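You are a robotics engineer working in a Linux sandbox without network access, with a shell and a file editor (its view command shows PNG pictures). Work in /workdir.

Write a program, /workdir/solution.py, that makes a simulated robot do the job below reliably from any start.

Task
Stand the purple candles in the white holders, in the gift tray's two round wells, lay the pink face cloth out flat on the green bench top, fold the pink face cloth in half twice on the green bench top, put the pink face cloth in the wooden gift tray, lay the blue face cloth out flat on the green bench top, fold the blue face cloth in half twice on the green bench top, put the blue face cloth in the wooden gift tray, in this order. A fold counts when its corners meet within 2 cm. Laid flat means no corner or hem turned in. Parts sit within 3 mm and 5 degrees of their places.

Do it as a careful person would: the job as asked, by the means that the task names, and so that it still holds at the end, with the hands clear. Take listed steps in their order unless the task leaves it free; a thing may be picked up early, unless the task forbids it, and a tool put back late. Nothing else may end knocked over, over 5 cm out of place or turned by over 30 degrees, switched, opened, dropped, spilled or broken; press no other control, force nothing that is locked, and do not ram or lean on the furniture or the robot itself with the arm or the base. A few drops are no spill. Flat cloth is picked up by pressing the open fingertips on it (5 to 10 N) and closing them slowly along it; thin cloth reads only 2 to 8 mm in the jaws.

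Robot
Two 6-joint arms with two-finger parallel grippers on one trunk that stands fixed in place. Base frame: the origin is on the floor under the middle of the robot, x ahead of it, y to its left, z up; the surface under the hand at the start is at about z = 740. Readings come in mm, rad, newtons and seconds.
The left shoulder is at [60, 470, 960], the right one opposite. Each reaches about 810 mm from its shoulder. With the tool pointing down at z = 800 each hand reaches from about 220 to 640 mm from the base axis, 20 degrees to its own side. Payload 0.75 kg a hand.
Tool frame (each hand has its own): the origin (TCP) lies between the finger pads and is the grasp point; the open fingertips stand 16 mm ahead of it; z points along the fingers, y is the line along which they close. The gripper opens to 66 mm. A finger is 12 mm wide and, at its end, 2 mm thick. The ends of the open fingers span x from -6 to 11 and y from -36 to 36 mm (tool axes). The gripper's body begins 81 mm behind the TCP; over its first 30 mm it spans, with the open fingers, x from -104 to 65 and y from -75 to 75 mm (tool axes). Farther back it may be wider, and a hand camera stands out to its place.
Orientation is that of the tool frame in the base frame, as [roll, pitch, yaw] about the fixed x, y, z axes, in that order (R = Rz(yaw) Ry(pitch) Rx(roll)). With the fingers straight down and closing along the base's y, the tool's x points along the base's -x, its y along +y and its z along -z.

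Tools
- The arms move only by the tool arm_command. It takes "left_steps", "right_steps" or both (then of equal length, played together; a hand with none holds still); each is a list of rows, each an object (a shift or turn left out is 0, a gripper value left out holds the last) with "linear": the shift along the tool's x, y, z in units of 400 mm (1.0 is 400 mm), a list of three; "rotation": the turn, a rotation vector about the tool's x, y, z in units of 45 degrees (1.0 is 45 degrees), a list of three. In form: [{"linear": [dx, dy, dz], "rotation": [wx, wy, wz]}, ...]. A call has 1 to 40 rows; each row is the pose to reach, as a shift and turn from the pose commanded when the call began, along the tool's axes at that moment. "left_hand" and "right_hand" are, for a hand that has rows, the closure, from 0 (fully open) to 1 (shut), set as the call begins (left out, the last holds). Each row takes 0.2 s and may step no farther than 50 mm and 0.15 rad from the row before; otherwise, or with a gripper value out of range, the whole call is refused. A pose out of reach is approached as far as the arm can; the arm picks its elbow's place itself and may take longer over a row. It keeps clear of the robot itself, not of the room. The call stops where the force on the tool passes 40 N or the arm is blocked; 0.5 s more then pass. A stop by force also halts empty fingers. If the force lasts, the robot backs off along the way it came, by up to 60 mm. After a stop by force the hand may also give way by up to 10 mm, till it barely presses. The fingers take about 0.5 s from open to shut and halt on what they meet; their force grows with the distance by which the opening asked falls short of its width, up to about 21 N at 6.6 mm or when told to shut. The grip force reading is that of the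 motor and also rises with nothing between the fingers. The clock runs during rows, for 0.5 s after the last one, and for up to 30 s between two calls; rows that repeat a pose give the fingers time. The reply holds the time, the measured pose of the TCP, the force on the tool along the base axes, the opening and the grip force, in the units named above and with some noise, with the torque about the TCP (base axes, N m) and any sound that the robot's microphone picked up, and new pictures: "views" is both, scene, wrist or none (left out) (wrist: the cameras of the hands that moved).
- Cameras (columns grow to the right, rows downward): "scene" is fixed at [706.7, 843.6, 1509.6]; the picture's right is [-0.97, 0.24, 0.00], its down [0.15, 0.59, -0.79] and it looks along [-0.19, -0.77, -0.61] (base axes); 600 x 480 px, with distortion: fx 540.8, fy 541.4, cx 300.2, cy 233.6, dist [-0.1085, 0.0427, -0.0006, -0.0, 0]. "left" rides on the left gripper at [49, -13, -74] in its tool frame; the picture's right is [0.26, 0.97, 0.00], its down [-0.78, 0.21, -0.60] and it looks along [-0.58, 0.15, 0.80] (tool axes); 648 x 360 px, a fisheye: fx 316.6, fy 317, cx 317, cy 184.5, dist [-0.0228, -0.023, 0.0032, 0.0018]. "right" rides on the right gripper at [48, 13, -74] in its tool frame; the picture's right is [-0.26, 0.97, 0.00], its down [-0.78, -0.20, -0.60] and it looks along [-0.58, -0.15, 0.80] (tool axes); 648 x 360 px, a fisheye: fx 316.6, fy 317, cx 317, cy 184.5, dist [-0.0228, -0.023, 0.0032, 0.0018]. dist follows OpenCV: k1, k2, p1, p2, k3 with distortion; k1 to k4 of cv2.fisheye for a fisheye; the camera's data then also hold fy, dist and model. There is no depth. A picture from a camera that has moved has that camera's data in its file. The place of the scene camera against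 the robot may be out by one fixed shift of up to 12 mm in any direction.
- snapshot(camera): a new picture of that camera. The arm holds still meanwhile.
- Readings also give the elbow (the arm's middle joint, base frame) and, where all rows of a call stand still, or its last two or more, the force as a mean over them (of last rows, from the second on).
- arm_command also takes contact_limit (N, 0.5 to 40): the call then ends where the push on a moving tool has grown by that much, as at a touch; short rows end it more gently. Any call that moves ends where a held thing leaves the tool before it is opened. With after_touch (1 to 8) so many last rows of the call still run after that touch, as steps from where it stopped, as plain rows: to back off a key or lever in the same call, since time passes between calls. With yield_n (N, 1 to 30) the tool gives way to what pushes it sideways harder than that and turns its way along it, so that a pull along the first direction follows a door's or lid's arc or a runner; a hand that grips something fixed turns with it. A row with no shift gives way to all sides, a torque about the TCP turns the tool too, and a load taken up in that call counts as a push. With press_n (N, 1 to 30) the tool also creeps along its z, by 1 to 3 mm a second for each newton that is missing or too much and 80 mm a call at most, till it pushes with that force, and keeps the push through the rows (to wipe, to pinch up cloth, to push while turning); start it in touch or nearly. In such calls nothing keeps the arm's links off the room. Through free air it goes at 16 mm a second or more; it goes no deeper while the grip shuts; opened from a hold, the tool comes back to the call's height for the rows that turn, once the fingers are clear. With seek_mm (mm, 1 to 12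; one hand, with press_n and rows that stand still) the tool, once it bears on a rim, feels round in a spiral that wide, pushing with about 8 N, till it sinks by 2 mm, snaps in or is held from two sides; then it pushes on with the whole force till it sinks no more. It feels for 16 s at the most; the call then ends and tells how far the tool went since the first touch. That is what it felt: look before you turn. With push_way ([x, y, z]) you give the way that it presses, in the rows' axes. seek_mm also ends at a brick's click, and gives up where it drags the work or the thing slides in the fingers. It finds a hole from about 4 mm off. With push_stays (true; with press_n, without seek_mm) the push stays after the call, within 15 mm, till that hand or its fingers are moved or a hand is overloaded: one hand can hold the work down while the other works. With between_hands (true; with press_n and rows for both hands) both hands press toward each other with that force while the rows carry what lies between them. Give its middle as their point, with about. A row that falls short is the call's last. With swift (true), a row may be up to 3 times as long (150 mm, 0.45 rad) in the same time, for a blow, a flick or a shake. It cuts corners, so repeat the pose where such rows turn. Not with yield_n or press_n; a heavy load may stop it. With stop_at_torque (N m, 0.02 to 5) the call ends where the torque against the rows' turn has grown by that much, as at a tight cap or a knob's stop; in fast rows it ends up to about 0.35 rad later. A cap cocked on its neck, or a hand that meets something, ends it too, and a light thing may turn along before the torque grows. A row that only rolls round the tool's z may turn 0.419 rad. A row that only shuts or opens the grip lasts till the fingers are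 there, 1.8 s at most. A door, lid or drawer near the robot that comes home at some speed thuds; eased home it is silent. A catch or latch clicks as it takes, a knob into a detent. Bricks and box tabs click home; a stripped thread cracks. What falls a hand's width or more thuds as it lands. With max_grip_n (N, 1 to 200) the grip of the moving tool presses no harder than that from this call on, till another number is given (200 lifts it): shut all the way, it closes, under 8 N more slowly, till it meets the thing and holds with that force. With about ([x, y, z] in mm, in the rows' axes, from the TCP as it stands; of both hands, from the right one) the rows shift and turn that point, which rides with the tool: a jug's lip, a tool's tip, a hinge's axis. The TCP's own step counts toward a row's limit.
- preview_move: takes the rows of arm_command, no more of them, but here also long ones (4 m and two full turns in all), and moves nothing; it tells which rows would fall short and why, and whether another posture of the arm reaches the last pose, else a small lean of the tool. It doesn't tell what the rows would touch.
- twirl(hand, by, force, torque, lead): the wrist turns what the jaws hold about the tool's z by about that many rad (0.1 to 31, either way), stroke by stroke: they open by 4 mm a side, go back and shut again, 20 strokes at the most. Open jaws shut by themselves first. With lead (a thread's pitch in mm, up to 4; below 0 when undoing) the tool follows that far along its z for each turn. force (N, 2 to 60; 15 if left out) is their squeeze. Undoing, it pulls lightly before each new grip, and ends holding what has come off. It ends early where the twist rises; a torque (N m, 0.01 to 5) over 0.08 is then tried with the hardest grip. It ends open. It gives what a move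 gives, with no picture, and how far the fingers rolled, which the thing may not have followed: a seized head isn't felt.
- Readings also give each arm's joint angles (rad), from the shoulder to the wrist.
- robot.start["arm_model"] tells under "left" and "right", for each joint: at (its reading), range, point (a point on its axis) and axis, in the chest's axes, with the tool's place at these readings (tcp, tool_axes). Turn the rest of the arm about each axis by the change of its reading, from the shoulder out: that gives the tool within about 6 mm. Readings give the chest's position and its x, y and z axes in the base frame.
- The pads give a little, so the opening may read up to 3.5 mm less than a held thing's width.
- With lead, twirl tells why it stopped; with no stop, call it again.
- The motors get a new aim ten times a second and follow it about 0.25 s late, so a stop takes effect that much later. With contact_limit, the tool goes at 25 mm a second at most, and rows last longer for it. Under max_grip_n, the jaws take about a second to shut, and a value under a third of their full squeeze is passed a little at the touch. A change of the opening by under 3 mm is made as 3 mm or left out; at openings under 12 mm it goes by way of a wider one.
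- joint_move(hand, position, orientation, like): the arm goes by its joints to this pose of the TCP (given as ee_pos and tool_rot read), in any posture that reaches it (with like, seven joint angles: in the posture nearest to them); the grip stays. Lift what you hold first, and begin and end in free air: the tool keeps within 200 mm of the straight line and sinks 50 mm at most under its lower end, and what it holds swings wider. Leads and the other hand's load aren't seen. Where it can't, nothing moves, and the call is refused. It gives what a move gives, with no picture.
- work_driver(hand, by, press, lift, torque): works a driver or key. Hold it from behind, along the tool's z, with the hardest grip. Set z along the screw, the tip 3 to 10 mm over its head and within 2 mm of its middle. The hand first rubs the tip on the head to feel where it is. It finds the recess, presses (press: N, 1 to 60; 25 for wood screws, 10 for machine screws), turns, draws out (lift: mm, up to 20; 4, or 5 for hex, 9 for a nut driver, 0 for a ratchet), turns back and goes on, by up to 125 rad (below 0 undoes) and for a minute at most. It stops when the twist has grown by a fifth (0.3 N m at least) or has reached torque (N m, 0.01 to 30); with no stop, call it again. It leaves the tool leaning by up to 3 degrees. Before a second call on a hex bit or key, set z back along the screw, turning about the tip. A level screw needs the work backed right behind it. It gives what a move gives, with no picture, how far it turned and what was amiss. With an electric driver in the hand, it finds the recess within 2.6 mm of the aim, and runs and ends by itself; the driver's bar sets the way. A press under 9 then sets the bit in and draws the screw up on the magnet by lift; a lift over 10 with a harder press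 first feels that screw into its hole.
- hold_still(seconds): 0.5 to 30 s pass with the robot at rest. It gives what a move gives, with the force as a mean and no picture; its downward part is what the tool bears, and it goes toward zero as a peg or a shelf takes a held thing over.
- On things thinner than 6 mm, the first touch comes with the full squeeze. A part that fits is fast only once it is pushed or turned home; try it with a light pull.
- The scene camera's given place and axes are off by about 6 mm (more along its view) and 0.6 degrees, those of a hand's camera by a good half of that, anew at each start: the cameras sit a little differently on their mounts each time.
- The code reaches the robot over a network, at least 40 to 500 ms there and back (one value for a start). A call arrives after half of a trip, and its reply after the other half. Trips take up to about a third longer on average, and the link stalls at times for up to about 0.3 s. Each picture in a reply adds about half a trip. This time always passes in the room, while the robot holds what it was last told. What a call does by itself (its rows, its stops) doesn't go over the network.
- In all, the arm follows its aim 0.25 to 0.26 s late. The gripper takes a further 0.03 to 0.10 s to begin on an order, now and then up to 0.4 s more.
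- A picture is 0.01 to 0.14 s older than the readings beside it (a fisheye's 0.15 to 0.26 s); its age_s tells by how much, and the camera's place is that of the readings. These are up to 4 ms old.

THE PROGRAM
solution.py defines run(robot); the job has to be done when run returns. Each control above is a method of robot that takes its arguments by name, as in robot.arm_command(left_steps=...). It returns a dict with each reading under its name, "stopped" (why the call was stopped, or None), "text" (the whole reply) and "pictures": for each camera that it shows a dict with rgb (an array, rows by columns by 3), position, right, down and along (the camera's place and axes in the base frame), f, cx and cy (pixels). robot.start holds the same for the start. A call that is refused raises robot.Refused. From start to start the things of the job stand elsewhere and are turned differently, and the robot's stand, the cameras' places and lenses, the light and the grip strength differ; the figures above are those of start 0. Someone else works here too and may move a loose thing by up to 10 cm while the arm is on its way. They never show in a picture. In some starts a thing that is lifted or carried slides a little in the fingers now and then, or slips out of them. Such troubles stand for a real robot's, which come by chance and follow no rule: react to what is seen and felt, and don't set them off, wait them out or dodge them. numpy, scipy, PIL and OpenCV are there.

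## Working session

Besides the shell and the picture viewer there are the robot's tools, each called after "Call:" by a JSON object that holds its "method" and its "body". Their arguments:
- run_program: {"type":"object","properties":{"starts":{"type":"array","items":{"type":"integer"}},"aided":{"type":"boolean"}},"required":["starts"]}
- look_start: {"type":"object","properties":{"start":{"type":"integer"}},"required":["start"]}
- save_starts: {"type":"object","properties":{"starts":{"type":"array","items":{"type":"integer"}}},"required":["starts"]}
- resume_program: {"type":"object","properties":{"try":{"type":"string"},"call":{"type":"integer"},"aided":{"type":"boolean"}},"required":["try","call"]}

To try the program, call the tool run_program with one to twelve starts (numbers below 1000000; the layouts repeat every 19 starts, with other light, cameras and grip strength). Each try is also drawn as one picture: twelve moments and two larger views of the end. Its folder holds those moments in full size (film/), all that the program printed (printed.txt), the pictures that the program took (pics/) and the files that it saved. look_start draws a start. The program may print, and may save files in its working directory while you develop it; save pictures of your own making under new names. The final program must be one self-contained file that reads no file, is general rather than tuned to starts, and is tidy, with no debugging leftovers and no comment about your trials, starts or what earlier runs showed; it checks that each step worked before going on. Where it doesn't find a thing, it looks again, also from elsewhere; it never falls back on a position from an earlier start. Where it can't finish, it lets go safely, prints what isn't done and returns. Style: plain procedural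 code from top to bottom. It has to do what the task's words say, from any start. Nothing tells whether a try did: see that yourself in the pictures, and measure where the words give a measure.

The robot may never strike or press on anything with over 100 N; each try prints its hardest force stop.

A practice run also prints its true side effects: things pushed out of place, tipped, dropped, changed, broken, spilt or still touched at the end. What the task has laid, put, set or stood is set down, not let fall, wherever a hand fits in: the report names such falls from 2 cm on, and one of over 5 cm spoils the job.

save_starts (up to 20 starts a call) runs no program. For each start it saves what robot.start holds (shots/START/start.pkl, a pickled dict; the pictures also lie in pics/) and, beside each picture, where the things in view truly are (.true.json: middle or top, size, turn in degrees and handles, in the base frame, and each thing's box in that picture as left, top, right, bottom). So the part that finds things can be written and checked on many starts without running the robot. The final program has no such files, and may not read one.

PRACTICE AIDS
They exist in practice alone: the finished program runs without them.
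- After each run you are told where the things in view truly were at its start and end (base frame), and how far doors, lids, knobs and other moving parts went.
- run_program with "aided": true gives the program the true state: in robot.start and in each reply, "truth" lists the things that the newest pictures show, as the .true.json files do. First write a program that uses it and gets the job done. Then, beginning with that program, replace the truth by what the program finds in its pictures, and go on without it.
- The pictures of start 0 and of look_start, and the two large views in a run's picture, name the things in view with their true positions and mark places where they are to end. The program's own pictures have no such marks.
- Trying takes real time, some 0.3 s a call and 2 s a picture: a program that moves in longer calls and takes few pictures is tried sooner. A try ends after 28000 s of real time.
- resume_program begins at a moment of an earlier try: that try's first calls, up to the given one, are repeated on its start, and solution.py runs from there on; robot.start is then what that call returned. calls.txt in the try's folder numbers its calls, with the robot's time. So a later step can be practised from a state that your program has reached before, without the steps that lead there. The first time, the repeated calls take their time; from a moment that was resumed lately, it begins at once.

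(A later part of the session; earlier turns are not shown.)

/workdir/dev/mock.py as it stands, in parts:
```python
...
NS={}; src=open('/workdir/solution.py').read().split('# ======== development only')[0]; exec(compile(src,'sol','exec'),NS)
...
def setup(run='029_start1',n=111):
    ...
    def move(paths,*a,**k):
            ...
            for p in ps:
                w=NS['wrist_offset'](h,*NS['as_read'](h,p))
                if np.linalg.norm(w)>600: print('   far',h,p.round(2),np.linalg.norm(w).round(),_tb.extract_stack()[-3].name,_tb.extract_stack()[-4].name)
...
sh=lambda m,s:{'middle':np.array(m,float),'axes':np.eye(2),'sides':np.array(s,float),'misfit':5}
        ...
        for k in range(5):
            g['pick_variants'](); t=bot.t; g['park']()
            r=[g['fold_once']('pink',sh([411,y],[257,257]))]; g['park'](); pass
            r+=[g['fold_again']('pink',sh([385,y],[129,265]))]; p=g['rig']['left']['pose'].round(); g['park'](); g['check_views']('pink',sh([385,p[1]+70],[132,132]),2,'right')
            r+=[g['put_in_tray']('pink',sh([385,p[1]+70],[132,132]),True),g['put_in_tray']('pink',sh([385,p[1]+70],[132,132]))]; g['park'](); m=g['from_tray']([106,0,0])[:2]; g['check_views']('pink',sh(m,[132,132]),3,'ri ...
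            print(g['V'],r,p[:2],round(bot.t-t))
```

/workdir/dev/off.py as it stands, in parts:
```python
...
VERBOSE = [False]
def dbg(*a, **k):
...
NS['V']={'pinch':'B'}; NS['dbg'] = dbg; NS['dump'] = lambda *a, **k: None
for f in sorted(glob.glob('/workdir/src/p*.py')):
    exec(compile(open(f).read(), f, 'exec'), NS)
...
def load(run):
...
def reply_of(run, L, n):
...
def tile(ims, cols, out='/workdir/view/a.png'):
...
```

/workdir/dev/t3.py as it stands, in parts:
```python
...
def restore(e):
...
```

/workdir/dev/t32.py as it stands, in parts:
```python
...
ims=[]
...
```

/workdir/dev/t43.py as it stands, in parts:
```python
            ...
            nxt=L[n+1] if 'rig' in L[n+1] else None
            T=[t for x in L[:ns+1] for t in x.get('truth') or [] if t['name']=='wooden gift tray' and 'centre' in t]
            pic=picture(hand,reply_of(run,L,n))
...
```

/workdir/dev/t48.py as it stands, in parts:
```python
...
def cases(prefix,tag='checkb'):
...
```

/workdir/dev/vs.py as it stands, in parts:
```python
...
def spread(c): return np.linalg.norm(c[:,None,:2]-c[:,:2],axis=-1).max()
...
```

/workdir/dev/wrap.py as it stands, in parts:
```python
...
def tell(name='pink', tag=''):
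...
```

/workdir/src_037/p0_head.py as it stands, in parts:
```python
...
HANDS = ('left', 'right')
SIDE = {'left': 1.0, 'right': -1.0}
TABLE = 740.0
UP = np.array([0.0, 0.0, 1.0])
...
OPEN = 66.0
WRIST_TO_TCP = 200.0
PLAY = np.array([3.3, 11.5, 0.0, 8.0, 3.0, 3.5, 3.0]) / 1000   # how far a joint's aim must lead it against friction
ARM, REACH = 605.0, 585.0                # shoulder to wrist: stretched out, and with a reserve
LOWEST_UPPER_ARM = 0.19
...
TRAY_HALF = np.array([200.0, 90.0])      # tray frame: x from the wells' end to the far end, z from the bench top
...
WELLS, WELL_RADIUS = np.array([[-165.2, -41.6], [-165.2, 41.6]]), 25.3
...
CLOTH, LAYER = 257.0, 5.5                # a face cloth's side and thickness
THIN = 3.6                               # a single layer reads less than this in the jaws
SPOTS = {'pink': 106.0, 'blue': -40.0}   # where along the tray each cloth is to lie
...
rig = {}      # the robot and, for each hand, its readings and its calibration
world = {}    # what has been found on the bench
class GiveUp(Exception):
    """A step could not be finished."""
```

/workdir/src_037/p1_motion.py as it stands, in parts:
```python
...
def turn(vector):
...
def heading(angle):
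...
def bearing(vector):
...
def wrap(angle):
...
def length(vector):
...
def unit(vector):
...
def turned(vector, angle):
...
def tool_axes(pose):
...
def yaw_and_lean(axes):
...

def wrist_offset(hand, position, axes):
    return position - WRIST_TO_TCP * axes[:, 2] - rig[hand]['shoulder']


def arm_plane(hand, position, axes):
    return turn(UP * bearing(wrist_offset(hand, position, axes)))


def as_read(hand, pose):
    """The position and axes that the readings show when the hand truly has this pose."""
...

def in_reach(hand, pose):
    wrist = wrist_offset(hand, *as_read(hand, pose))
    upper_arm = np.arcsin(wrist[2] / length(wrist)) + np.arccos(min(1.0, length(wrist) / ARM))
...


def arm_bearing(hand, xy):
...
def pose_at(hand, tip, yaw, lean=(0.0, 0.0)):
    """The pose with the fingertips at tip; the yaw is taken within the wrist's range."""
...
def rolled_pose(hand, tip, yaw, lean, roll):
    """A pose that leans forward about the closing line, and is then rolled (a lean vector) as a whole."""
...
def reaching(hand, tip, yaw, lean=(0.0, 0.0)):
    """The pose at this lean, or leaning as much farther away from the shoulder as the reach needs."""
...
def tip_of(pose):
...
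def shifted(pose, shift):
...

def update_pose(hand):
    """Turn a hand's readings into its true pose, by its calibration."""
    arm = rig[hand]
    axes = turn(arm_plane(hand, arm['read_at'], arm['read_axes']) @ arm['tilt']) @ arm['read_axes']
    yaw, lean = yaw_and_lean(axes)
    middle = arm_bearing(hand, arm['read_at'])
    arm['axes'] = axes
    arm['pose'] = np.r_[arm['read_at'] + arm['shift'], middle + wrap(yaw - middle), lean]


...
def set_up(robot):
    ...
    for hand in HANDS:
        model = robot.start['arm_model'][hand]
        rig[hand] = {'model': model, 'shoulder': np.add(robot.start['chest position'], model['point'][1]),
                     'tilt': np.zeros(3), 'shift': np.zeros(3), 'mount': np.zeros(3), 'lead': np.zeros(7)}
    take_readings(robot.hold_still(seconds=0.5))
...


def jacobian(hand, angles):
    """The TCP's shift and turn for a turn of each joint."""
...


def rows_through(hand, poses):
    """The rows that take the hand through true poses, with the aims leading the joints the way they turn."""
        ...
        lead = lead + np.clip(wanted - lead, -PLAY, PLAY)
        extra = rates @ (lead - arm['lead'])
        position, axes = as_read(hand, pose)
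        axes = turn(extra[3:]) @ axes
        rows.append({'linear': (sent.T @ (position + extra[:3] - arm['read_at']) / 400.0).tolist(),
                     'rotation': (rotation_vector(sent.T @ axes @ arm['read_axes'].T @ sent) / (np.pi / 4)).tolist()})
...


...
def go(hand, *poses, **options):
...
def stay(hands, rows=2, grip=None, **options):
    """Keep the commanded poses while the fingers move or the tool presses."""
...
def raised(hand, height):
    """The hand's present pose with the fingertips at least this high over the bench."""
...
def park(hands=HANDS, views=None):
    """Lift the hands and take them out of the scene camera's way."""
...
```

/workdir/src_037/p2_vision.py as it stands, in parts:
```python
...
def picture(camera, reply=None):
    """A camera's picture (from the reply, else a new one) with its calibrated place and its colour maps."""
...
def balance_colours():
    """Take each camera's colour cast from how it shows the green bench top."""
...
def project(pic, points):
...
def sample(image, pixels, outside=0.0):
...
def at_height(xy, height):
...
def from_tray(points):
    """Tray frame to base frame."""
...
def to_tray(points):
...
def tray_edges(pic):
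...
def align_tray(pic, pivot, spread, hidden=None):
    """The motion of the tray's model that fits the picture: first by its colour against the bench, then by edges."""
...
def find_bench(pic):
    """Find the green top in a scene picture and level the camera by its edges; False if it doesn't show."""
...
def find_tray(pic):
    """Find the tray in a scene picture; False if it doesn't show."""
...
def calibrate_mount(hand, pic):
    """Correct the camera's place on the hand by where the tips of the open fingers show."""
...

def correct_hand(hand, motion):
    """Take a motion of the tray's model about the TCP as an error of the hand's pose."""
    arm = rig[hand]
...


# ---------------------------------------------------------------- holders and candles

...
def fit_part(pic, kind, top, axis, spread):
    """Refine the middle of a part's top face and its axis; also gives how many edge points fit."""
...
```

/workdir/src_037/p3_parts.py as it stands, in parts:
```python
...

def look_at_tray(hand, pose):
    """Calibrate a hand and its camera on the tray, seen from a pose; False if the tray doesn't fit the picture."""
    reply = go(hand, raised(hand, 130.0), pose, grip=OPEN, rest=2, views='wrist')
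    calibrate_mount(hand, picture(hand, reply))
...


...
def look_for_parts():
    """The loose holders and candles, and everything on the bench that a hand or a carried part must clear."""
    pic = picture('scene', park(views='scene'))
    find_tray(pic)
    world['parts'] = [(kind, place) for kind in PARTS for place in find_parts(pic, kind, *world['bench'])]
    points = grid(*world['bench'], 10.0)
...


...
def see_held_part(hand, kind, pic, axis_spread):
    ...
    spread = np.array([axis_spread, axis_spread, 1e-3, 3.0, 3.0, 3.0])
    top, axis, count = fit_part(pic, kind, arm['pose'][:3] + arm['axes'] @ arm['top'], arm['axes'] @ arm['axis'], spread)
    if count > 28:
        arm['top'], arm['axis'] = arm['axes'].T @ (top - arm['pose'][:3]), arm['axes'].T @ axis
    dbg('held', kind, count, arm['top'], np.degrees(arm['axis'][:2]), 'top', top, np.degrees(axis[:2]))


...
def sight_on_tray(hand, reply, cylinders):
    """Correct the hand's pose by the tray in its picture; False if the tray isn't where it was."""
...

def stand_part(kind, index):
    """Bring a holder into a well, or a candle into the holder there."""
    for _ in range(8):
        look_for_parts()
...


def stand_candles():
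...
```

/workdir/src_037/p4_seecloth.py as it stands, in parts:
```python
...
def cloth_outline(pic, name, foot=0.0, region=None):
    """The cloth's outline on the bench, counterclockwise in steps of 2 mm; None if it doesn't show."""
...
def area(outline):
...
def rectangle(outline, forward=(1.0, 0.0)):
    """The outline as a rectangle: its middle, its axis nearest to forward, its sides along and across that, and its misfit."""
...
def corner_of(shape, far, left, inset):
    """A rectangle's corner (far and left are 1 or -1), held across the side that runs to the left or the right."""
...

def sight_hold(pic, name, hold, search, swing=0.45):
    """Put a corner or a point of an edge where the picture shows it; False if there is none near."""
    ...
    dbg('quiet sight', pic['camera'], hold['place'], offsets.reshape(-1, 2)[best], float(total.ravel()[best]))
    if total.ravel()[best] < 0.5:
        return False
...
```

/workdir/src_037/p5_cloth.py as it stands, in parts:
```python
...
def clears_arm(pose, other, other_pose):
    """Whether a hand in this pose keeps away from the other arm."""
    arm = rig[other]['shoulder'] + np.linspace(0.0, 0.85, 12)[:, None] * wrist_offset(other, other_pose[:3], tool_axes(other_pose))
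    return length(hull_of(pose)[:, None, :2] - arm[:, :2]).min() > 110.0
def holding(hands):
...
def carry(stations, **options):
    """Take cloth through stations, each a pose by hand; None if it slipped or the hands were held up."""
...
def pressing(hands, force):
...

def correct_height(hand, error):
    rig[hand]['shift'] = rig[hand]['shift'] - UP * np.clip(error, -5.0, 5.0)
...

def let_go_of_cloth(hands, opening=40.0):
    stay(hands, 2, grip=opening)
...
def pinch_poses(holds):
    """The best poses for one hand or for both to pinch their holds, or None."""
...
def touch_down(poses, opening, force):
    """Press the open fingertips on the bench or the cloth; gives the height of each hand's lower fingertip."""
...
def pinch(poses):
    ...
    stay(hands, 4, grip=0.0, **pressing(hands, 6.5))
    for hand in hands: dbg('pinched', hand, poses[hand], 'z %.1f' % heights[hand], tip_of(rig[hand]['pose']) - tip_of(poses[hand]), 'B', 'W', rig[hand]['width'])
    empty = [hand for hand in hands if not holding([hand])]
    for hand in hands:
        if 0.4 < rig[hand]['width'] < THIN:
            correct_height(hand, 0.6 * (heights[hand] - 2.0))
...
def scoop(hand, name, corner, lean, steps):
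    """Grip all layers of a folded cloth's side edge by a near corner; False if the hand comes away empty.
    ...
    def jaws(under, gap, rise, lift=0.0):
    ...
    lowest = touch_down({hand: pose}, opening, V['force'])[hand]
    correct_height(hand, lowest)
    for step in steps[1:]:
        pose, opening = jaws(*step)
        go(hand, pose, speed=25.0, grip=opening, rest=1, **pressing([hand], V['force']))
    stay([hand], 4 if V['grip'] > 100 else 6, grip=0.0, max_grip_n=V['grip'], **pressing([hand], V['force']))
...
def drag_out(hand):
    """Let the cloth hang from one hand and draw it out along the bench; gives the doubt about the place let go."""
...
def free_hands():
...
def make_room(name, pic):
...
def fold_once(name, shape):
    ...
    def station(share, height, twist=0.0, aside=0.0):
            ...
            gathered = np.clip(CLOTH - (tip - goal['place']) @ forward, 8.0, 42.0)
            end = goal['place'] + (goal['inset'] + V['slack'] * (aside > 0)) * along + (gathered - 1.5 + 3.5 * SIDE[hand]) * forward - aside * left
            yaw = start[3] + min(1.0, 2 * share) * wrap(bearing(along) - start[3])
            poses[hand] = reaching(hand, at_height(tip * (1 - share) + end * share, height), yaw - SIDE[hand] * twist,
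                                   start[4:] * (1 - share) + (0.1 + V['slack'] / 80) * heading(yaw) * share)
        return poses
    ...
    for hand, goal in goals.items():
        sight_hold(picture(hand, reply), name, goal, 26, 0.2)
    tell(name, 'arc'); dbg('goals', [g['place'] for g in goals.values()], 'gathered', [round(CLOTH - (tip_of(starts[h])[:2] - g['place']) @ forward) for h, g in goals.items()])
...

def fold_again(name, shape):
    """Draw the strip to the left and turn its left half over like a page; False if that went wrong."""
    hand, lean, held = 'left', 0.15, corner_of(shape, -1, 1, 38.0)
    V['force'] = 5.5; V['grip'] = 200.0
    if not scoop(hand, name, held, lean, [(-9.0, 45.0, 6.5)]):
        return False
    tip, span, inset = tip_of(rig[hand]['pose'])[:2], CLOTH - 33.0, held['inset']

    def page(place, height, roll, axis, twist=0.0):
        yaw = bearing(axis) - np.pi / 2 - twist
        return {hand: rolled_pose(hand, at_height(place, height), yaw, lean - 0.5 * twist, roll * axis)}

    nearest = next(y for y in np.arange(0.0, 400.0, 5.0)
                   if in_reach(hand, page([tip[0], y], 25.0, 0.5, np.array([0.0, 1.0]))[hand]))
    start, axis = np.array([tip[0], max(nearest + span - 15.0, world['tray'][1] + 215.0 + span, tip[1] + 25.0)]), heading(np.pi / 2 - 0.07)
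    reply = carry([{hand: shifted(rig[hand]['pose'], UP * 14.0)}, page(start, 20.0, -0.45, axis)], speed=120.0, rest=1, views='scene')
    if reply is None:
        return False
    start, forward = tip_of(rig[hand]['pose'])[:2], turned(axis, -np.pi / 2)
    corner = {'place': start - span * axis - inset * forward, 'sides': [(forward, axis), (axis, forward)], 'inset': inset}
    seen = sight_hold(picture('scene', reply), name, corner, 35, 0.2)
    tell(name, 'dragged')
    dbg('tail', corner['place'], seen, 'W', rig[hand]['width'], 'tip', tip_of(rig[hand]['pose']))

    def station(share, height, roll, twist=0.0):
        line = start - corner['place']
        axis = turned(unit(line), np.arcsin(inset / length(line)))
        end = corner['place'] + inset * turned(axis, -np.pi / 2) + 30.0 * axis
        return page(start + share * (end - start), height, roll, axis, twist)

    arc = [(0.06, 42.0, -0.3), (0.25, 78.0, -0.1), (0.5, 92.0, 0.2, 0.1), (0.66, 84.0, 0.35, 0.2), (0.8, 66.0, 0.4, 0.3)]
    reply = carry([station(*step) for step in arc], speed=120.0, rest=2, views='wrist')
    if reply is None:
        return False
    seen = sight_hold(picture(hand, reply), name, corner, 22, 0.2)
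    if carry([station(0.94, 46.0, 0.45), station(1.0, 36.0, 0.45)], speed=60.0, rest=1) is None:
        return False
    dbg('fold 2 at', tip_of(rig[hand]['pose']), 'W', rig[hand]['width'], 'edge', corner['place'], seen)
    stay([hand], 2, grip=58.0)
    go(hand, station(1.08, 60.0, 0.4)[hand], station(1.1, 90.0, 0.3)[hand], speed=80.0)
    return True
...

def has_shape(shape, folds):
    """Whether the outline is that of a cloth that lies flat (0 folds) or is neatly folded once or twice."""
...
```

```bash
cd /workdir; python3 - <<'E'
import re
def sub(f, a, b, n=1):
    s = open(f).read(); assert s.count(a) >= 1, (f, a); assert n == 0 or s.count(a) == n, (f, a, s.count(a)); open(f, 'w').write(s.replace(a, b))
p0, p1, p2, p3, p4, p5 = ['src/' + n for n in ('p0_head.py', 'p1_motion.py', 'p2_vision.py', 'p3_parts.py', 'p4_seecloth.py', 'p5_cloth.py')]
sub(p0, "ARM, REACH =", """ARM_DOUBT = np.array([0.016, 0.008, 0.001, 0.01, 0.05, 0.03, 0.05, 5.0, 3.0, 1.5])   # how far joints and shoulder may be off
FOLDED_ARM = np.array([0.3, 0.25, 0.0, 1.9, 0.0, 1.0, 0.0])   # joint angles at which the TCP's place is read truest
ARM, REACH =""")
s = open(p1).read()
a = s.index('def arm_plane'); b = s.index('def in_reach')
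s = s[:a] + s[b:]
s = s.replace("""def wrist_offset(hand, position, axes):
    return position - WRIST_TO_TCP * axes[:, 2] - rig[hand]['shoulder']
""", """def wrist_offset(hand, pose):
    return pose[:3] - WRIST_TO_TCP * tool_axes(pose)[:, 2] - rig[hand]['shoulder']
""")
s = s.replace("wrist = wrist_offset(hand, *as_read(hand, pose))", "wrist = wrist_offset(hand, pose)")
a = s.index('def jacobian'); b = s.index('def rows_through'); jac = s[a:b]; s = s[:a] + s[b:]
s = s.replace('''def update_pose(hand):
    """Turn a hand's readings into its true pose, by its calibration."""
    arm = rig[hand]
    axes = turn(arm_plane(hand, arm['read_at'], arm['read_axes']) @ arm['tilt']) @ arm['read_axes']
    yaw, lean = yaw_and_lean(axes)
    middle = arm_bearing(hand, arm['read_at'])
    arm['axes'] = axes
    arm['pose'] = np.r_[arm['read_at'] + arm['shift'], middle + wrap(yaw - middle), lean]
''', jac + '''def misreading(hand, angles):
    """The shift and turn from the pose that is read at these joint angles to the true one."""
    return np.hstack([jacobian(hand, angles), np.eye(6, 3)]) @ rig[hand]['offsets'] + rig[hand]['nudge']


def update_pose(hand):
    """Turn a hand's readings into its true pose."""
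    arm = rig[hand]
    error, middle = misreading(hand, arm['angles']), arm_bearing(hand, arm['read_at'])
    arm['axes'] = turn(error[3:]) @ arm['read_axes']
    yaw, lean = yaw_and_lean(arm['axes'])
    arm['pose'] = np.r_[arm['read_at'] + error[:3], middle + wrap(yaw - middle), lean]
''')
s = s.replace("'tilt': np.zeros(3), 'shift': np.zeros(3), 'mount'", "'offsets': np.zeros(10), 'nudge': np.zeros(6), 'mount'")
s = s.replace("""        extra = rates @ (lead - arm['lead'])
        position, axes = as_read(hand, pose)
        axes = turn(extra[3:]) @ axes
        rows.append({'linear': (sent.T @ (position + extra[:3] - arm['read_at']) / 400.0).tolist(),""",
"""        extra = rates @ (lead - arm['lead']) - misreading(hand, angles)
        axes = turn(extra[3:]) @ tool_axes(pose)
        rows.append({'linear': (sent.T @ (pose[:3] + extra[:3] - arm['read_at']) / 400.0).tolist(),""")
open(p1, 'w').write(s)

s = open(p2).read()
a = s.index('def correct_hand'); b = s.index('# ---------------------------------------------------------------- holders and candles')
s = s[:a] + '''def nudge_hand(hand, motion):
    """Take a motion of the tray's model about the TCP as an error of the hand's pose where it now is."""
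    rig[hand]['nudge'] = rig[hand]['nudge'] - np.r_[turn(-motion[:3]) @ motion[3:], motion[:3]]
    update_pose(hand)


def forget_nudges():
    for hand in HANDS:
        rig[hand]['nudge'] = np.zeros(6)
        update_pose(hand)


def sightlines(hand, reply):
    """A hand's readings with its camera's lines of sight to the tray's edges (tool frame)."""
    arm, pic = rig[hand], picture(hand, reply)
    points = tray_edges(pic)[::4, 0]
    points = points[sample(np.ones(pic['dark'].shape), project(pic, points)[None])[0] > 0.5]
    return dict(arm, hand=hand, points=points, rays=unit(points - pic['position']) @ arm['axes'],
                eye=(pic['position'] - arm['pose'][:3]) @ arm['axes'])


def calibrate_arms(views):
    """Find the offsets of both arms and the shift of the scene camera with which all views of the tray agree."""
    doubts = np.r_[ARM_DOUBT, ARM_DOUBT, 10.0, 10.0, 0.01]

    def misses(values):
        rig['left']['offsets'], rig['right']['offsets'] = values[:10], values[10:20]
        gaps = [values / doubts] + [misreading(hand, FOLDED_ARM)[:3] / 2.0 for hand in HANDS]
        for view in views:
            error = misreading(view['hand'], view['angles'])
            axes = turn(error[3:]) @ view['read_axes']
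            to_points = view['points'] + values[20:] - (view['read_at'] + error[:3] + axes @ view['eye'])
            gaps.append(np.cross(to_points, view['rays'] @ axes.T).ravel() * np.sqrt(8.0 / len(to_points)))
        return np.concatenate(gaps)

    forget_nudges()
    values = least_squares(misses, np.zeros(len(doubts)), x_scale=doubts).x
    dbg('calibrated', np.degrees(values[:7]), values[7:10], np.degrees(values[10:17]), values[17:], 'cost %.1f' % (misses(values) ** 2).sum())
    for hand, offsets in zip(HANDS, values[:20].reshape(2, 10)):
        rig[hand]['offsets'] = offsets
        update_pose(hand)
    rig['scene_shift'] = rig['scene_shift'] + values[20:]
    world['tray'], world['bench'] = world['tray'] + values[20:] * [1, 1, 0], world['bench'] + values[20:22]


''' + s[b:]
open(p2, 'w').write(s)

s = open(p3).read()
a = s.index('def look_at_tray'); b = s.index('# ---------------------------------------------------------------- holders and candles')
s = s[:a] + '''def look_at_tray(hand, poses):
    """The hand's lines of sight to the tray from the first of the poses at which its picture shows the tray well."""
    for pose in poses:
        reply = go(hand, raised(hand, min(130.0, pose[2] - TABLE)), pose, grip=OPEN, rest=2, views='wrist')
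        calibrate_mount(hand, picture(hand, reply))
        motion, count = align_tray(picture(hand, reply), rig[hand]['pose'][:3], np.array([0.06, 0.06, 0.08, 12.0, 12.0, 5.0]))
        dbg('look_at_tray', hand, count, np.degrees(motion[:3]), motion[3:], rig[hand]['mount'])
        if count >= 80:
            nudge_hand(hand, motion)
            return sightlines(hand, reply)
    raise GiveUp('the %s camera does not find the tray' % hand)


def far_viewpoint(height):
    """A pose from which the left hand, which doesn't reach the tray, looks across to it."""
    outward = heading(arm_bearing('left', world['tray']))
    poses = (pose_at('left', at_height(world['tray'][:2] - back * outward, height), bearing(outward), 0.45 * outward)
             for back in range(260, 900, 20))
    return next(pose for pose in poses if in_reach('left', pose))


def over_tray(along, height):
    return pose_at('right', from_tray([along, 0.0, height]), world['tray'][2])


def survey():
    """Find the bench and the tray, and bring both hands and the scene camera into one frame."""
    world['filled'] = [None, None]
    balance_colours()
    for attempt in itertools.count():
        reply = park(views='scene')
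        if find_bench(picture('scene', reply)) and find_tray(picture('scene', reply)):
            break
        if attempt == 2:
            raise GiveUp('the green bench or the tray is not in view')
    world['eye'] = picture('scene', reply)['position']
    views = [look_at_tray('left', [far_viewpoint(height) for height in (190.0, 225.0, 260.0)])]
    park(['left'])
    views.append(look_at_tray('right', [over_tray(-200.0, 160.0), over_tray(-190.0, 195.0), over_tray(-180.0, 230.0)]))
    reply = go('right', over_tray(WELLS[0, 0], 75.0), speed=120.0, rest=2, views='wrist')
    if sight_on_tray('right', reply, []):
        views.append(sightlines('right', reply))
    calibrate_arms(views)


''' + s[b:]
s = s.replace("raised(hand, min(130.0, pose[2] - TABLE)), pose", "raised(hand, 130.0), pose")
s = s.replace("        correct_hand(hand, motion)\n", "        nudge_hand(hand, motion)\n")
s = s.replace("""    top, axis, count = fit_part(pic, kind, arm['pose'][:3] + arm['axes'] @ arm['top'], arm['axes'] @ arm['axis'], spread)
    if count > 28:""", """    top, axis = arm['pose'][:3] + arm['axes'] @ arm['top'], arm['axes'] @ arm['axis']
    fits = [fit_part(pic, kind, top, axis, spread)]
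    if fits[0][2] < 40:
        slid = [fit_part(pic, kind, top - slide * axis, axis, spread) for slide in (-7.0, 7.0, 14.0, 21.0)]
        fits += [fit for fit in slid if fit[2] > max(33, fits[0][2] + 5)]
    top, axis, count = max(fits, key=lambda fit: fit[2])
    if count > 28:""")
s = s.replace("dbg('held', kind, count, ", "dbg('held', kind, count, len(fits), ")
s = s.replace("""    pic = picture('scene', park(views='scene'))
    find_tray(pic)
    world['parts']""", """    forget_nudges()
    pic = picture('scene', park(views='scene'))
    find_tray(pic)
    world['parts']""")
s = s.replace("""            stand_part(kind, index)
""", """            stand_part(kind, index)
    forget_nudges()
""")
open(p3, 'w').write(s)

sub(p5, "wrist_offset(other, other_pose[:3], tool_axes(other_pose))", "wrist_offset(other, other_pose)")
s = open(p5).read()
a = s.index('def correct_height'); b = s.index('def let_go_of_cloth'); s = s[:a] + s[b:]
s = s.replace("""    for hand in hands:
        if 0.4 < rig[hand]['width'] < THIN:
            correct_height(hand, 0.6 * (heights[hand] - 2.0))
""", "")
s = s.replace("""    correct_height(hand, lowest)
    for step in steps[1:]:
        pose, opening = jaws(*step)
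        go(hand, pose, speed""", """    for step in steps[1:]:
        pose, opening = jaws(*step)
        go(hand, shifted(pose, UP * np.clip(lowest, -5.0, 5.0)), speed""")
open(p5, 'w').write(s)
E
sed -i "s#glob.glob('/workdir/src/p\*.py')#glob.glob('/workdir/' + os.environ.get('SRC', 'src') + '/p*.py')#" dev/off.py; grep -n 'SRC' dev/off.py; grep -n "tilt\|'shift'\|as_read\|arm_plane\|correct_h" src/*.py
```

```text
9:for f in sorted(glob.glob('/workdir/' + os.environ.get('SRC', 'src') + '/p*.py')):
```

```bash
cd /workdir/dev; cat t32.py; grep -c checkc ../runs/037*/dbg.txt | tr '\n' ' '; cat > t50.py <<'E'
from t48 import *
E=cases(sys.argv[1],'checkb'); ims=[]
for k,e in enumerate(E):
    if not e['tray']: continue
    L=e['L']; n=e['n']+1
    if 'right' not in L[n]['pics']: continue
    restore(L[n]); pic=picture('right',reply_of(e['run'],L,n))
    p=project(pic,e['c']); m=p.mean(0).astype(int); K=4
    im=cv2.resize(np.pad(pic['rgb'][:,:,::-1],((100,100),(100,100),(0,0)))[m[1]+100-40:m[1]+140,m[0]+100-55:m[0]+145],None,fx=K,fy=K,interpolation=cv2.INTER_CUBIC)
    im=np.clip(255*(im/255.)**0.7,0,255).astype(np.uint8)
    for q in p: cv2.circle(im,(int((q[0]-m[0]+55.5)*K),int((q[1]-m[1]+40.5)*K)),2,(0,255,255),-1)
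    cv2.putText(im,'%s %d'%(e['run'][-2:],vs2.spread(e['c'])),(3,20),0,0.6,(255,255,255),2); ims.append(im)
tile(ims[:16],4)
E
SRC=src_037 python3 t50.py 037
```

```text
from t3 import *
import vs2
tag=sys.argv[2]; sel=[int(x) for x in sys.argv[4:]]
F,S=vs2.load(sys.argv[1])
E=[e for e in F+S if tag in e]
print(len(E))
ims=[]
for k in sel:
    e=E[k]; run='../runs/'+e['run']; L=load(run); n=e['N'][tag]; restore(L[n]); pic=picture('right',reply_of(run,L,n))
    c=e[tag]+[0,0,740]; Z=3
    im=cv2.resize(pic['rgb'][:,:,::-1].copy(),None,fx=Z,fy=Z,interpolation=cv2.INTER_CUBIC)
    for p,col in zip(project(pic,c),[(0,0,255),(0,255,255),(0,255,0),(255,0,0)]):
        cv2.circle(im,(int(p[0]*Z),int(p[1]*Z)),4,col,1)
    x0,y0=project(pic,c).mean(axis=0)*Z
    x0=int(np.clip(x0-200,0,648*Z-480)); y0=int(np.clip(y0-140,0,360*Z-360))
    im=im[y0:y0+360,x0:x0+480].copy()
    cv2.putText(im,'%d %s %d sp %d'%(k,e['run'][9:],n,vs2.spread(c)),(5,350),0,0.6,(255,255,255),2)
    ims.append(im)
tile(ims,int(sys.argv[3]))
../runs/037_start21/dbg.txt:2 ../runs/037_start22/dbg.txt:2 ../runs/037_start23/dbg.txt:2 ../runs/037_start24/dbg.txt:1 ../runs/037_start25/dbg.txt:2 ../runs/037_start26/dbg.txt:2 ../runs/037_start27/dbg.txt:2 ../runs/037_start28/dbg.txt:2 ../runs/037_start29/dbg.txt:1 ../runs/037_start30/dbg.txt:0 ../runs/037_start31/dbg.txt:2 ../runs/037_start33/dbg.txt:2 
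```

View /workdir/view/a.png

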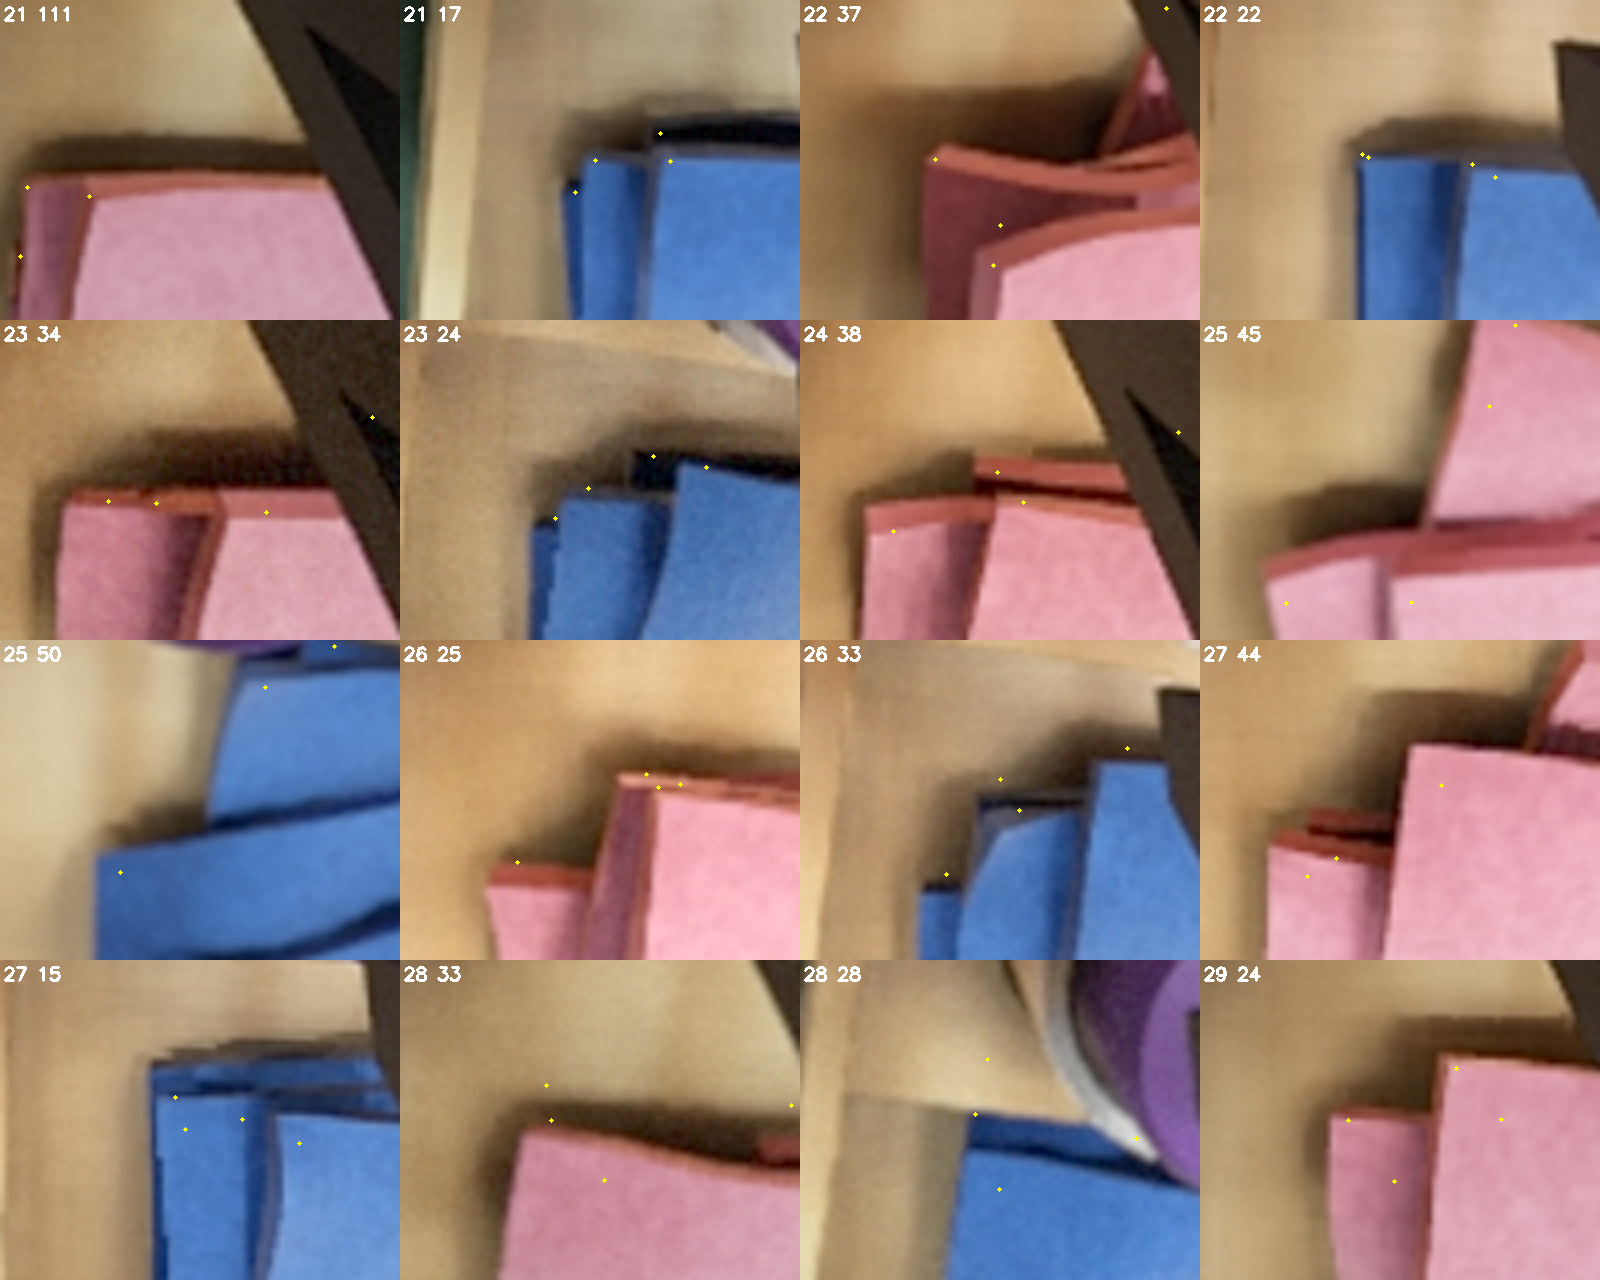

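```bash
cd /workdir; python3 - <<'E'
def sub(f, a, b, n=1):
    s = open(f).read(); assert s.count(a) == n, (f, a, s.count(a)); open(f, 'w').write(s.replace(a, b))
p4, p5 = 'src/p4_seecloth.py', 'src/p5_cloth.py'
sub(p4, "def sight_hold(pic, name, hold, search, swing=0.45):", "def sight_hold(pic, name, hold, search, swing=0.45, least=0.5):")
sub(p4, "if total.ravel()[best] < 0.5:", "if total.ravel()[best] < least:")
sub(p5, "(gathered - 1.5 + 3.5 * SIDE[hand])", "(gathered - 3.0 + 5.0 * SIDE[hand])")
sub(p5, "sight_hold(picture(hand, reply), name, goal, 26, 0.2)", "sight_hold(picture(hand, reply), name, goal, 26, 0.2, 0.7)")
sub(p5, "(0.1 + V['slack'] / 80) * heading(yaw)", "0.28 * heading(yaw)")
s = open(p5).read()
a = s.index('def fold_again'); b = s.index('def has_shape')
s = s[:a] + '''def fold_again(name, shape):
    """Draw the strip to the left and turn its left half over like a page; False if that went wrong."""
    hand, lean, held = 'left', 0.15, corner_of(shape, -1, 1, 38.0)
    V['force'] = 5.5; V['grip'] = 200.0
    if not scoop(hand, name, held, lean, [(-9.0, 45.0, 6.5)]):
        return False
    tip, span, inset = tip_of(rig[hand]['pose'])[:2], CLOTH - 33.0, held['inset']

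    def page(place, height, roll, axis, twist=0.0):
        yaw = bearing(axis) - np.pi / 2 - twist
        return {hand: rolled_pose(hand, at_height(place, height), yaw, lean - 0.5 * twist, roll * axis)}

    x, axis = max(tip[0], 350.0), heading(np.pi / 2 - 0.07)
    nearest = next(y for y in np.arange(0.0, 400.0, 5.0) if in_reach(hand, page([x, y], 25.0, 0.5, axis)[hand]))
    start = np.array([x, max(nearest + span - 15.0, world['tray'][1] + 215.0 + span, tip[1] + 25.0)])
    reply = carry([{hand: shifted(rig[hand]['pose'], UP * 14.0)}, page(start, 20.0, -0.45, axis)], speed=120.0, rest=1, views='scene')
    if reply is None:
        return False
    start, forward = tip_of(rig[hand]['pose'])[:2], turned(axis, -np.pi / 2)
    corner = {'place': start - span * axis - inset * forward, 'sides': [(forward, axis), (axis, forward)], 'inset': inset}
    seen = sight_hold(picture('scene', reply), name, corner, 60, 0.3)
    tell(name, 'dragged')
    dbg('tail', corner['place'], seen, 'W', rig[hand]['width'], 'tip', tip_of(rig[hand]['pose']))

    def station(share, height, roll, twist=0.0, back=0.0):
        line = start - corner['place']
        axis = turned(unit(line), np.arcsin(inset / length(line)))
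        forward = turned(axis, -np.pi / 2)
        end = corner['place'] + (inset + 7.0) * forward + 30.0 * axis
        return page(start + share * (end - start) - back * forward, height, roll, axis, twist)

    arc = [(0.06, 42.0, -0.3), (0.25, 78.0, -0.1), (0.5, 92.0, 0.2, 0.1, 9.0), (0.66, 84.0, 0.35, 0.2, 17.0), (0.8, 66.0, 0.4, 0.3, 24.0)]
    reply = carry([station(*step) for step in arc], speed=120.0, rest=2, views='wrist')
    if reply is None:
        return False
    seen = sight_hold(picture(hand, reply), name, corner, 22, 0.2, 0.7)
    tell(name, 'arc2')
    if carry([station(0.94, 46.0, 0.45, 0.0, 4.0), station(1.0, 36.0, 0.45)], speed=60.0, rest=1) is None:
        return False
    dbg('fold 2 at', tip_of(rig[hand]['pose']), 'W', rig[hand]['width'], 'edge', corner['place'], seen)
    stay([hand], 2, grip=58.0)
    go(hand, station(1.08, 60.0, 0.4)[hand], station(1.1, 90.0, 0.3)[hand], speed=80.0)
    return True


def put_in_tray(name, shape):
    """Carry the folded cloth by its open edge and lay it in the tray; False if it didn't get there."""
    hand, corner, (forward, inward) = 'right', corner_of(shape, -1, -1, 42.0), shape['axes']
    steps, hang, k, flat = SCOOPS[V['s3']], 0.7, V['down'], V['rel']
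    last = -76.0 + steps[0][0] + steps[0][1]
    rise = [(8.0, 22.0, 0.75), (32.0, 68.0, hang), (62.0, 117.0, hang), (62.0, 165.0, hang)]
    way = [(last + 100.0 * k, 165.0, hang), (last + 95.0 * k, 117.0, hang), (last + 50.0 * k, 72.0, (hang + flat) / 2),
           (last + 16.0 * k, 38.0, flat), (last, 22.0, flat)]
    yaw = world['tray'][2]

    def station(across, height, roll, lean):
        tip = from_tray([SPOTS[name] - shape['sides'][0] / 2 + corner['inset'], across, height])
        return rolled_pose(hand, tip, yaw, lean, roll * heading(yaw + np.pi / 2))

    def lifted(inside, height, roll, lean):
        tip = at_height(corner['place'] + corner['inset'] * forward + inside * inward, height)
        return rolled_pose(hand, tip, bearing(forward), lean, roll * inward)

    def reaches(lean):
        poses = [lifted(30.0, 10.0, 0.37, lean)] + [lifted(45.0 + d, h, r, lean) for d, h, r in rise] + [station(*step, lean) for step in way]
        return all(in_reach(hand, pose) for pose in poses)

    lean = next(filter(reaches, np.arange(-0.2, 0.7, 0.05)), 0.7)
    V['force'] = 6.0; V['grip'] = V['grip3']
    if not scoop(hand, name, corner, lean, steps):
        return False
    tell(name, 'scooped')
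    inside = (tip_of(rig[hand]['pose'])[:2] - corner['place']) @ inward
    up = [{hand: lifted(inside + d, h, r, lean)} for d, h, r in rise]
    if not carry(up[:2], speed=80.0, rest=2, views='wrist'):
        return False
    dbg('lifted W', rig[hand]['width']); tell(name, 'lifted')
    if not carry(up[2:] + [{hand: station(*way[0], lean)}], speed=120.0, rest=2):
        return False
    if not carry([{hand: station(*step, lean)} for step in way[1:]], speed=80.0, rest=1, views='wrist'):
        return False
    tell(name, 'laid')
    stay([hand], 2, grip=34.0, max_grip_n=200.0)
    go(hand, station(last - 22.0, 48.0, flat - 0.05, lean), station(last - 38.0, 100.0, 0.4, lean), speed=80.0)
    return True


def take_out(shape):
    """Pinch a cloth in the tray by its uppermost corner and draw it out on the bench again."""
    tip = at_height(corner_of(shape, -1, -1, 0.0)['place'] + [30.0, 42.0] @ shape['axes'], 18.0)
    touch_down({'right': reaching('right', tip, world['tray'][2])}, 62.0, 7.0)
    stay(['right'], 7, grip=0.0, max_grip_n=7.0, **pressing(['right'], 7.0))
    stay(['right'], 2, grip=0.0, max_grip_n=200.0)
    dbg('take out', 'W', rig['right']['width'])
    return drag_out('right') if holding(['right']) else free_hands()


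''' + s[b:]
open(p5, 'w').write(s)
E
cat > dev/x5.py <<'E'
V = dict(slack=0.0, grip=200.0)
RNG = [None]
SCOOPS = {'D': [(-9.0, 49.0, 24.0), (12.0, 28.0, 23.0), (25.0, 15.0, 16.0)],
          'K': [(-8.0, 60.0, 23.0), (17.0, 35.0, 21.0), (30.0, 22.0, 13.0, 6.0), (41.0, 11.0, 6.6, 10.0)],
          'E': [(-8.0, 60.0, 23.0), (14.0, 38.0, 23.0), (32.0, 20.0, 19.0)]}


def pick_variants():
    r = RNG[0]
    V.update(s3=str(r.choice(list('DKE'))), up=0.65, down=0.9, rel=float(r.choice([0.6, 0.42])), grip3=float(r.choice([200.0, 9.0])))


def check_views(name, shape, folds, hand='right'):
    f, l = shape['axes']; corner = corner_of(shape, -1, -1, 20.0)
    def view(nadir, yaw, height):
        d = heading(yaw); e = turned(d, np.pi / 2)
        return reaching(hand, at_height(corner['place'] + np.array(nadir) @ shape['axes'] + 45.0 * d - 13.0 * e, height), yaw)
    yaw = bearing(f)
    reply = go(hand, raised(hand, 110.0), view((-45.0, -20.0), yaw + 0.6, 110.0), grip=OPEN, rest=2, views='wrist'); tell(name, 'checka')
    sight_hold(picture(hand, reply), name, corner, 25, 0.2)
    go(hand, view((-30.0, -40.0), yaw + 0.6, 85.0), speed=100.0, rest=2, views='wrist'); tell(name, 'checkb')
    dbg('corner', corner['place'], yaw)
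    if folds == 3:
        go(hand, view((-5.0, 135.0), yaw + 0.3, 95.0), speed=150.0, rest=2, views='wrist'); tell(name, 'checks')
        go(hand, raised(hand, 110.0))


def pack_cloth(name, until):
    for _ in range(4):
        try:
            return pack_cloth_(name, until)
        except Exception:
            dbg('EXC', _tb.format_exc())


def pack_cloth_(name, until):
    folds, doubts, stale, widest, rooms = 0, [], 0, 0.0, 0
    while _CLK[0] < UNTIL + 60:
        doubts += free_hands()
        pic = picture('scene', park(views='scene'))
        c = tell(name, 'folds %d' % folds)
        if name == 'pink' and folds == 0 and rooms < 3 and make_room('blue', pic):
            rooms += 1
            continue
        outline = cloth_outline(pic, name)
        if outline is None:
            continue
        if np.all(np.abs(to_tray(at_height(outline.mean(axis=0), 0.0))[:2]) < TRAY_HALF):
            shape = rectangle(cloth_outline(pic, name, 18.0, world['tray'][:2] + np.array([[-220.0, -130.0], [220.0, 130.0]])), heading(world['tray'][2]))
            dbg('in tray', shape['sides'], 'misfit %.0f' % shape['misfit'], to_tray(at_height(shape['middle'], 0.0))[:2] - [SPOTS[name], 0.0])
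            if folds == 3:
                check_views(name, shape, 3)
                if _CLK[0] > until - 130:
                    return
            doubts, folds = take_out(shape), 0
            continue
        shape = rectangle(outline)
        dbg('SHAPE', folds, shape['sides'], 'misfit %.0f area %.2f' % (shape['misfit'], area(outline) / CLOTH ** 2), shape['middle'], folds < 3 and has_shape(shape, folds))
        if folds == 3 or (folds == 2 and length(c[:, None, :2] - c[:, :2]).max() > 35.0) or (folds < 2 and not has_shape(shape, folds)):
            folds = 0
        if folds == 2:
            find_tray(pic)
            check_views(name, shape, 2)
            pick_variants(); dbg('SCOOPV', V)
            folds += put_in_tray(name, shape)
        elif folds == 1:
            folds += fold_again(name, shape)
        elif has_shape(shape, 0) and shape['axes'][0, 0] > 0.96 and pinch_poses(far_corners(shape)):
            V['slack'] = float(RNG[0].choice([15.0, 25.0])); dbg('VARIANTS', V)
            folds += fold_once(name, shape)
            stale, widest, doubts = 0, 0.0, []
        else:
            stale = 0 if area(outline) > 1.03 * widest else stale + 1
            widest = max(widest, area(outline))
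            if spread_out(name, outline, stale < 2, doubts) == 1:
                stale, widest = 0, 0.0


UNTIL = 1200.0


def run(robot):
    set_up(robot)
    RNG[0] = np.random.default_rng(int(abs(rig['left']['read_at'][0] * 1000 + rig['right']['read_at'][1] * 77)))
    survey()
    stand_candles()
    dbg('CANDLES DONE')
    try:
        for name, until in (('pink', 700.0), ('blue', UNTIL)):
            pack_cloth(name, until)
            dbg('PACKED', name)
    except GiveUp as problem:
        dbg('GAVE UP', problem)
    free_hands()
    park()
E
./build.sh dev/x5.py
cd dev; python3 - <<'E'
s=open('mock.py').read()
s=s.replace("NS['wrist_offset'](h,*NS['as_read'](h,p))","NS['wrist_offset'](h,p)")
s=s.replace("g['put_in_tray']('pink',sh([385,p[1]+70],[132,132]),True),","").replace("g['take_out']('pink',sh(m,[132,132]))","g['take_out'](sh(m,[132,132]))").replace("g['pick_variants']();","g['pick_variants'](); g['V']['slack']=25.0;")
open('mock.py','w').write(s)
E
python3 mock.py
```

```text
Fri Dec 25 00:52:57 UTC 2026
     lean 0.15
     lean -0.00
{'slack': 25.0, 'grip': 9.0, 's3': 'E', 'up': 0.65, 'down': 0.9, 'rel': 0.42, 'grip3': 9.0, 'force': 6.0} [True, True, True] [351.  41.] 124
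     lean 0.15
     lean -0.00
{'slack': 25.0, 'grip': 200.0, 's3': 'D', 'up': 0.65, 'down': 0.9, 'rel': 0.6, 'grip3': 200.0, 'force': 6.0} [True, True, True] [351.  41.] 125
     lean 0.15
     lean -0.00
{'slack': 25.0, 'grip': 200.0, 's3': 'D', 'up': 0.65, 'down': 0.9, 'rel': 0.6, 'grip3': 200.0, 'force': 6.0} [True, True, True] [351.  41.] 125
     lean 0.15
     lean -0.00
{'slack': 25.0, 'grip': 9.0, 's3': 'E', 'up': 0.65, 'down': 0.9, 'rel': 0.42, 'grip3': 9.0, 'force': 6.0} [True, True, True] [351.  41.] 125
     lean 0.15
     lean -0.00
{'slack': 25.0, 'grip': 9.0, 's3': 'K', 'up': 0.65, 'down': 0.9, 'rel': 0.42, 'grip3': 9.0, 'force': 6.0} [True, True, True] [351.  41.] 127
     lean 0.15
     lean -0.00
{'slack': 25.0, 'grip': 9.0, 's3': 'E', 'up': 0.65, 'down': 0.9, 'rel': 0.42, 'grip3': 9.0, 'force': 6.0} [True, True, True] [351.  41.] 122
     lean 0.15
     lean -0.00
{'slack': 25.0, 'grip': 200.0, 's3': 'D', 'up': 0.65, 'down': 0.9, 'rel': 0.6, 'grip3': 200.0, 'force': 6.0} [True, True, True] [351.  41.] 123
     lean 0.15
     lean -0.00
{'slack': 25.0, 'grip': 200.0, 's3': 'D', 'up': 0.65, 'down': 0.9, 'rel': 0.6, 'grip3': 200.0, 'force': 6.0} [True, True, True] [351.  41.] 123
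     lean 0.15
     lean -0.00
{'slack': 25.0, 'grip': 9.0, 's3': 'E', 'up': 0.65, 'down': 0.9, 'rel': 0.42, 'grip3': 9.0, 'force': 6.0} [True, True, True] [351.  41.] 123
     lean 0.15
     lean -0.00
{'slack': 25.0, 'grip': 9.0, 's3': 'K', 'up': 0.65, 'down': 0.9, 'rel': 0.42, 'grip3': 9.0, 'force': 6.0} [True, True, True] [351.  41.] 125
```

```bash
cd /workdir/dev; cat > t51.py <<'E'
from off import *
VERBOSE[0]=True
class Replay:
    def __init__(s,run,stop):
        s.run=run; s.L=load(run); s.n=0; s.start=reply_of(run,s.L,0); s.stop=stop
        last=[e for e in s.L if 'rig' in e][-1]; s.start['arm_model']={h:last['rig'][h]['model'] for h in HANDS}
    def __getattr__(s,name):
        def call(**k):
            s.n+=1
            if s.n>s.stop: raise StopIteration
            assert s.L[s.n]['call']==name,(s.n,name)
            return reply_of(s.run,s.L,s.n)
        return call
for run,stop in (('037_start30',20),('037_start21',7),('037_start22',7)):
    try:
        set_up(Replay('../runs/'+run,stop)); survey(); print('TRAY',world['tray'],[t['centre'] for t in rig['robot'].start['truth'] if t['name']=='wooden gift tray' and 'centre' in t]); stand_candles()
    except (StopIteration,RuntimeError): pass
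E
python3 t51.py 2>&1 | grep -v quiet | cut -c1-200
```

```text
bench 173 [ 0.13 -0.19  0.23] [ 1.78 -5.33  6.49]
tray [101, 171] [ 489.68 -298.5     0.  ]
look_at_tray left 143 [ 3.48  0.87 -2.48] [14.32 18.88 -5.72] [2.36 2.92 1.34]
look_at_tray right 164 [ 4.35  1.84 -5.04] [ 1.   12.66  3.74] [-2.52  0.54  3.28]
calibrated [ 0.38 -0.24 -0.   -0.01 -0.14 -3.17  2.97] [-10.04   3.05  -0.27] [ 1.57  0.56 -0.    0.08 -5.05  0.22 -1.03] [ 1.62  3.74  0.75  4.52 10.86  0.  ] cost 32.3
TRAY [ 494.2  -287.63    0.  ] [[494.0, -290.0, 757.0]]
tray [172, 170] [ 494.16 -287.63    0.  ]
parts [('holder', array([307.32, -52.16])), ('holder', array([467.32, -46.16])), ('candle', array([411.32,  77.84])), ('candle', array([481.32,  85.84]))]
stand holder 0 right [307.32 -52.16] 1.0365283794281115 0.0
pick right holder expected [307.32 -52.16] seen [305.32 -54.16] [305.68 -53.92 787.79] 82
Traceback (most recent call last):
  File "/workdir/dev/t51.py", line 16, in <module>
    set_up(Replay('../runs/'+run,stop)); survey(); print('TRAY',world['tray'],[t['centre'] for t in rig['robot'].start['truth'] if t['name']=='wooden gift tray' and 'centre' in t]); stand_candles()
                                                                                                                                                                                      ~~~~~~~~~~~~~^^
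  File "/workdir/src/p3_parts.py", line 335, in stand_candles
    stand_part(kind, index)
    ~~~~~~~~~~^^^^^^^^^^^^^
  File "/workdir/src/p3_parts.py", line 317, in stand_part
    if not pick_part(hand, kind, place, yaw, lean):
           ~~~~~~~~~^^^^^^^^^^^^^^^^^^^^^^^^^^^^^^
  File "/workdir/src/p3_parts.py", line 142, in pick_part
    see_held_part(hand, kind, picture(hand, reply), 0.02)
                              ~~~~~~~^^^^^^^^^^^^^
  File "/workdir/src/p2_vision.py", line 6, in picture
    reply = rig['robot'].snapshot(camera=camera)
  File "/workdir/dev/t51.py", line 11, in call
    assert s.L[s.n]['call']==name,(s.n,name)
           ^^^^^^^^^^^^^^^^^^^^^^
AssertionError: (15, 'snapshot')
```

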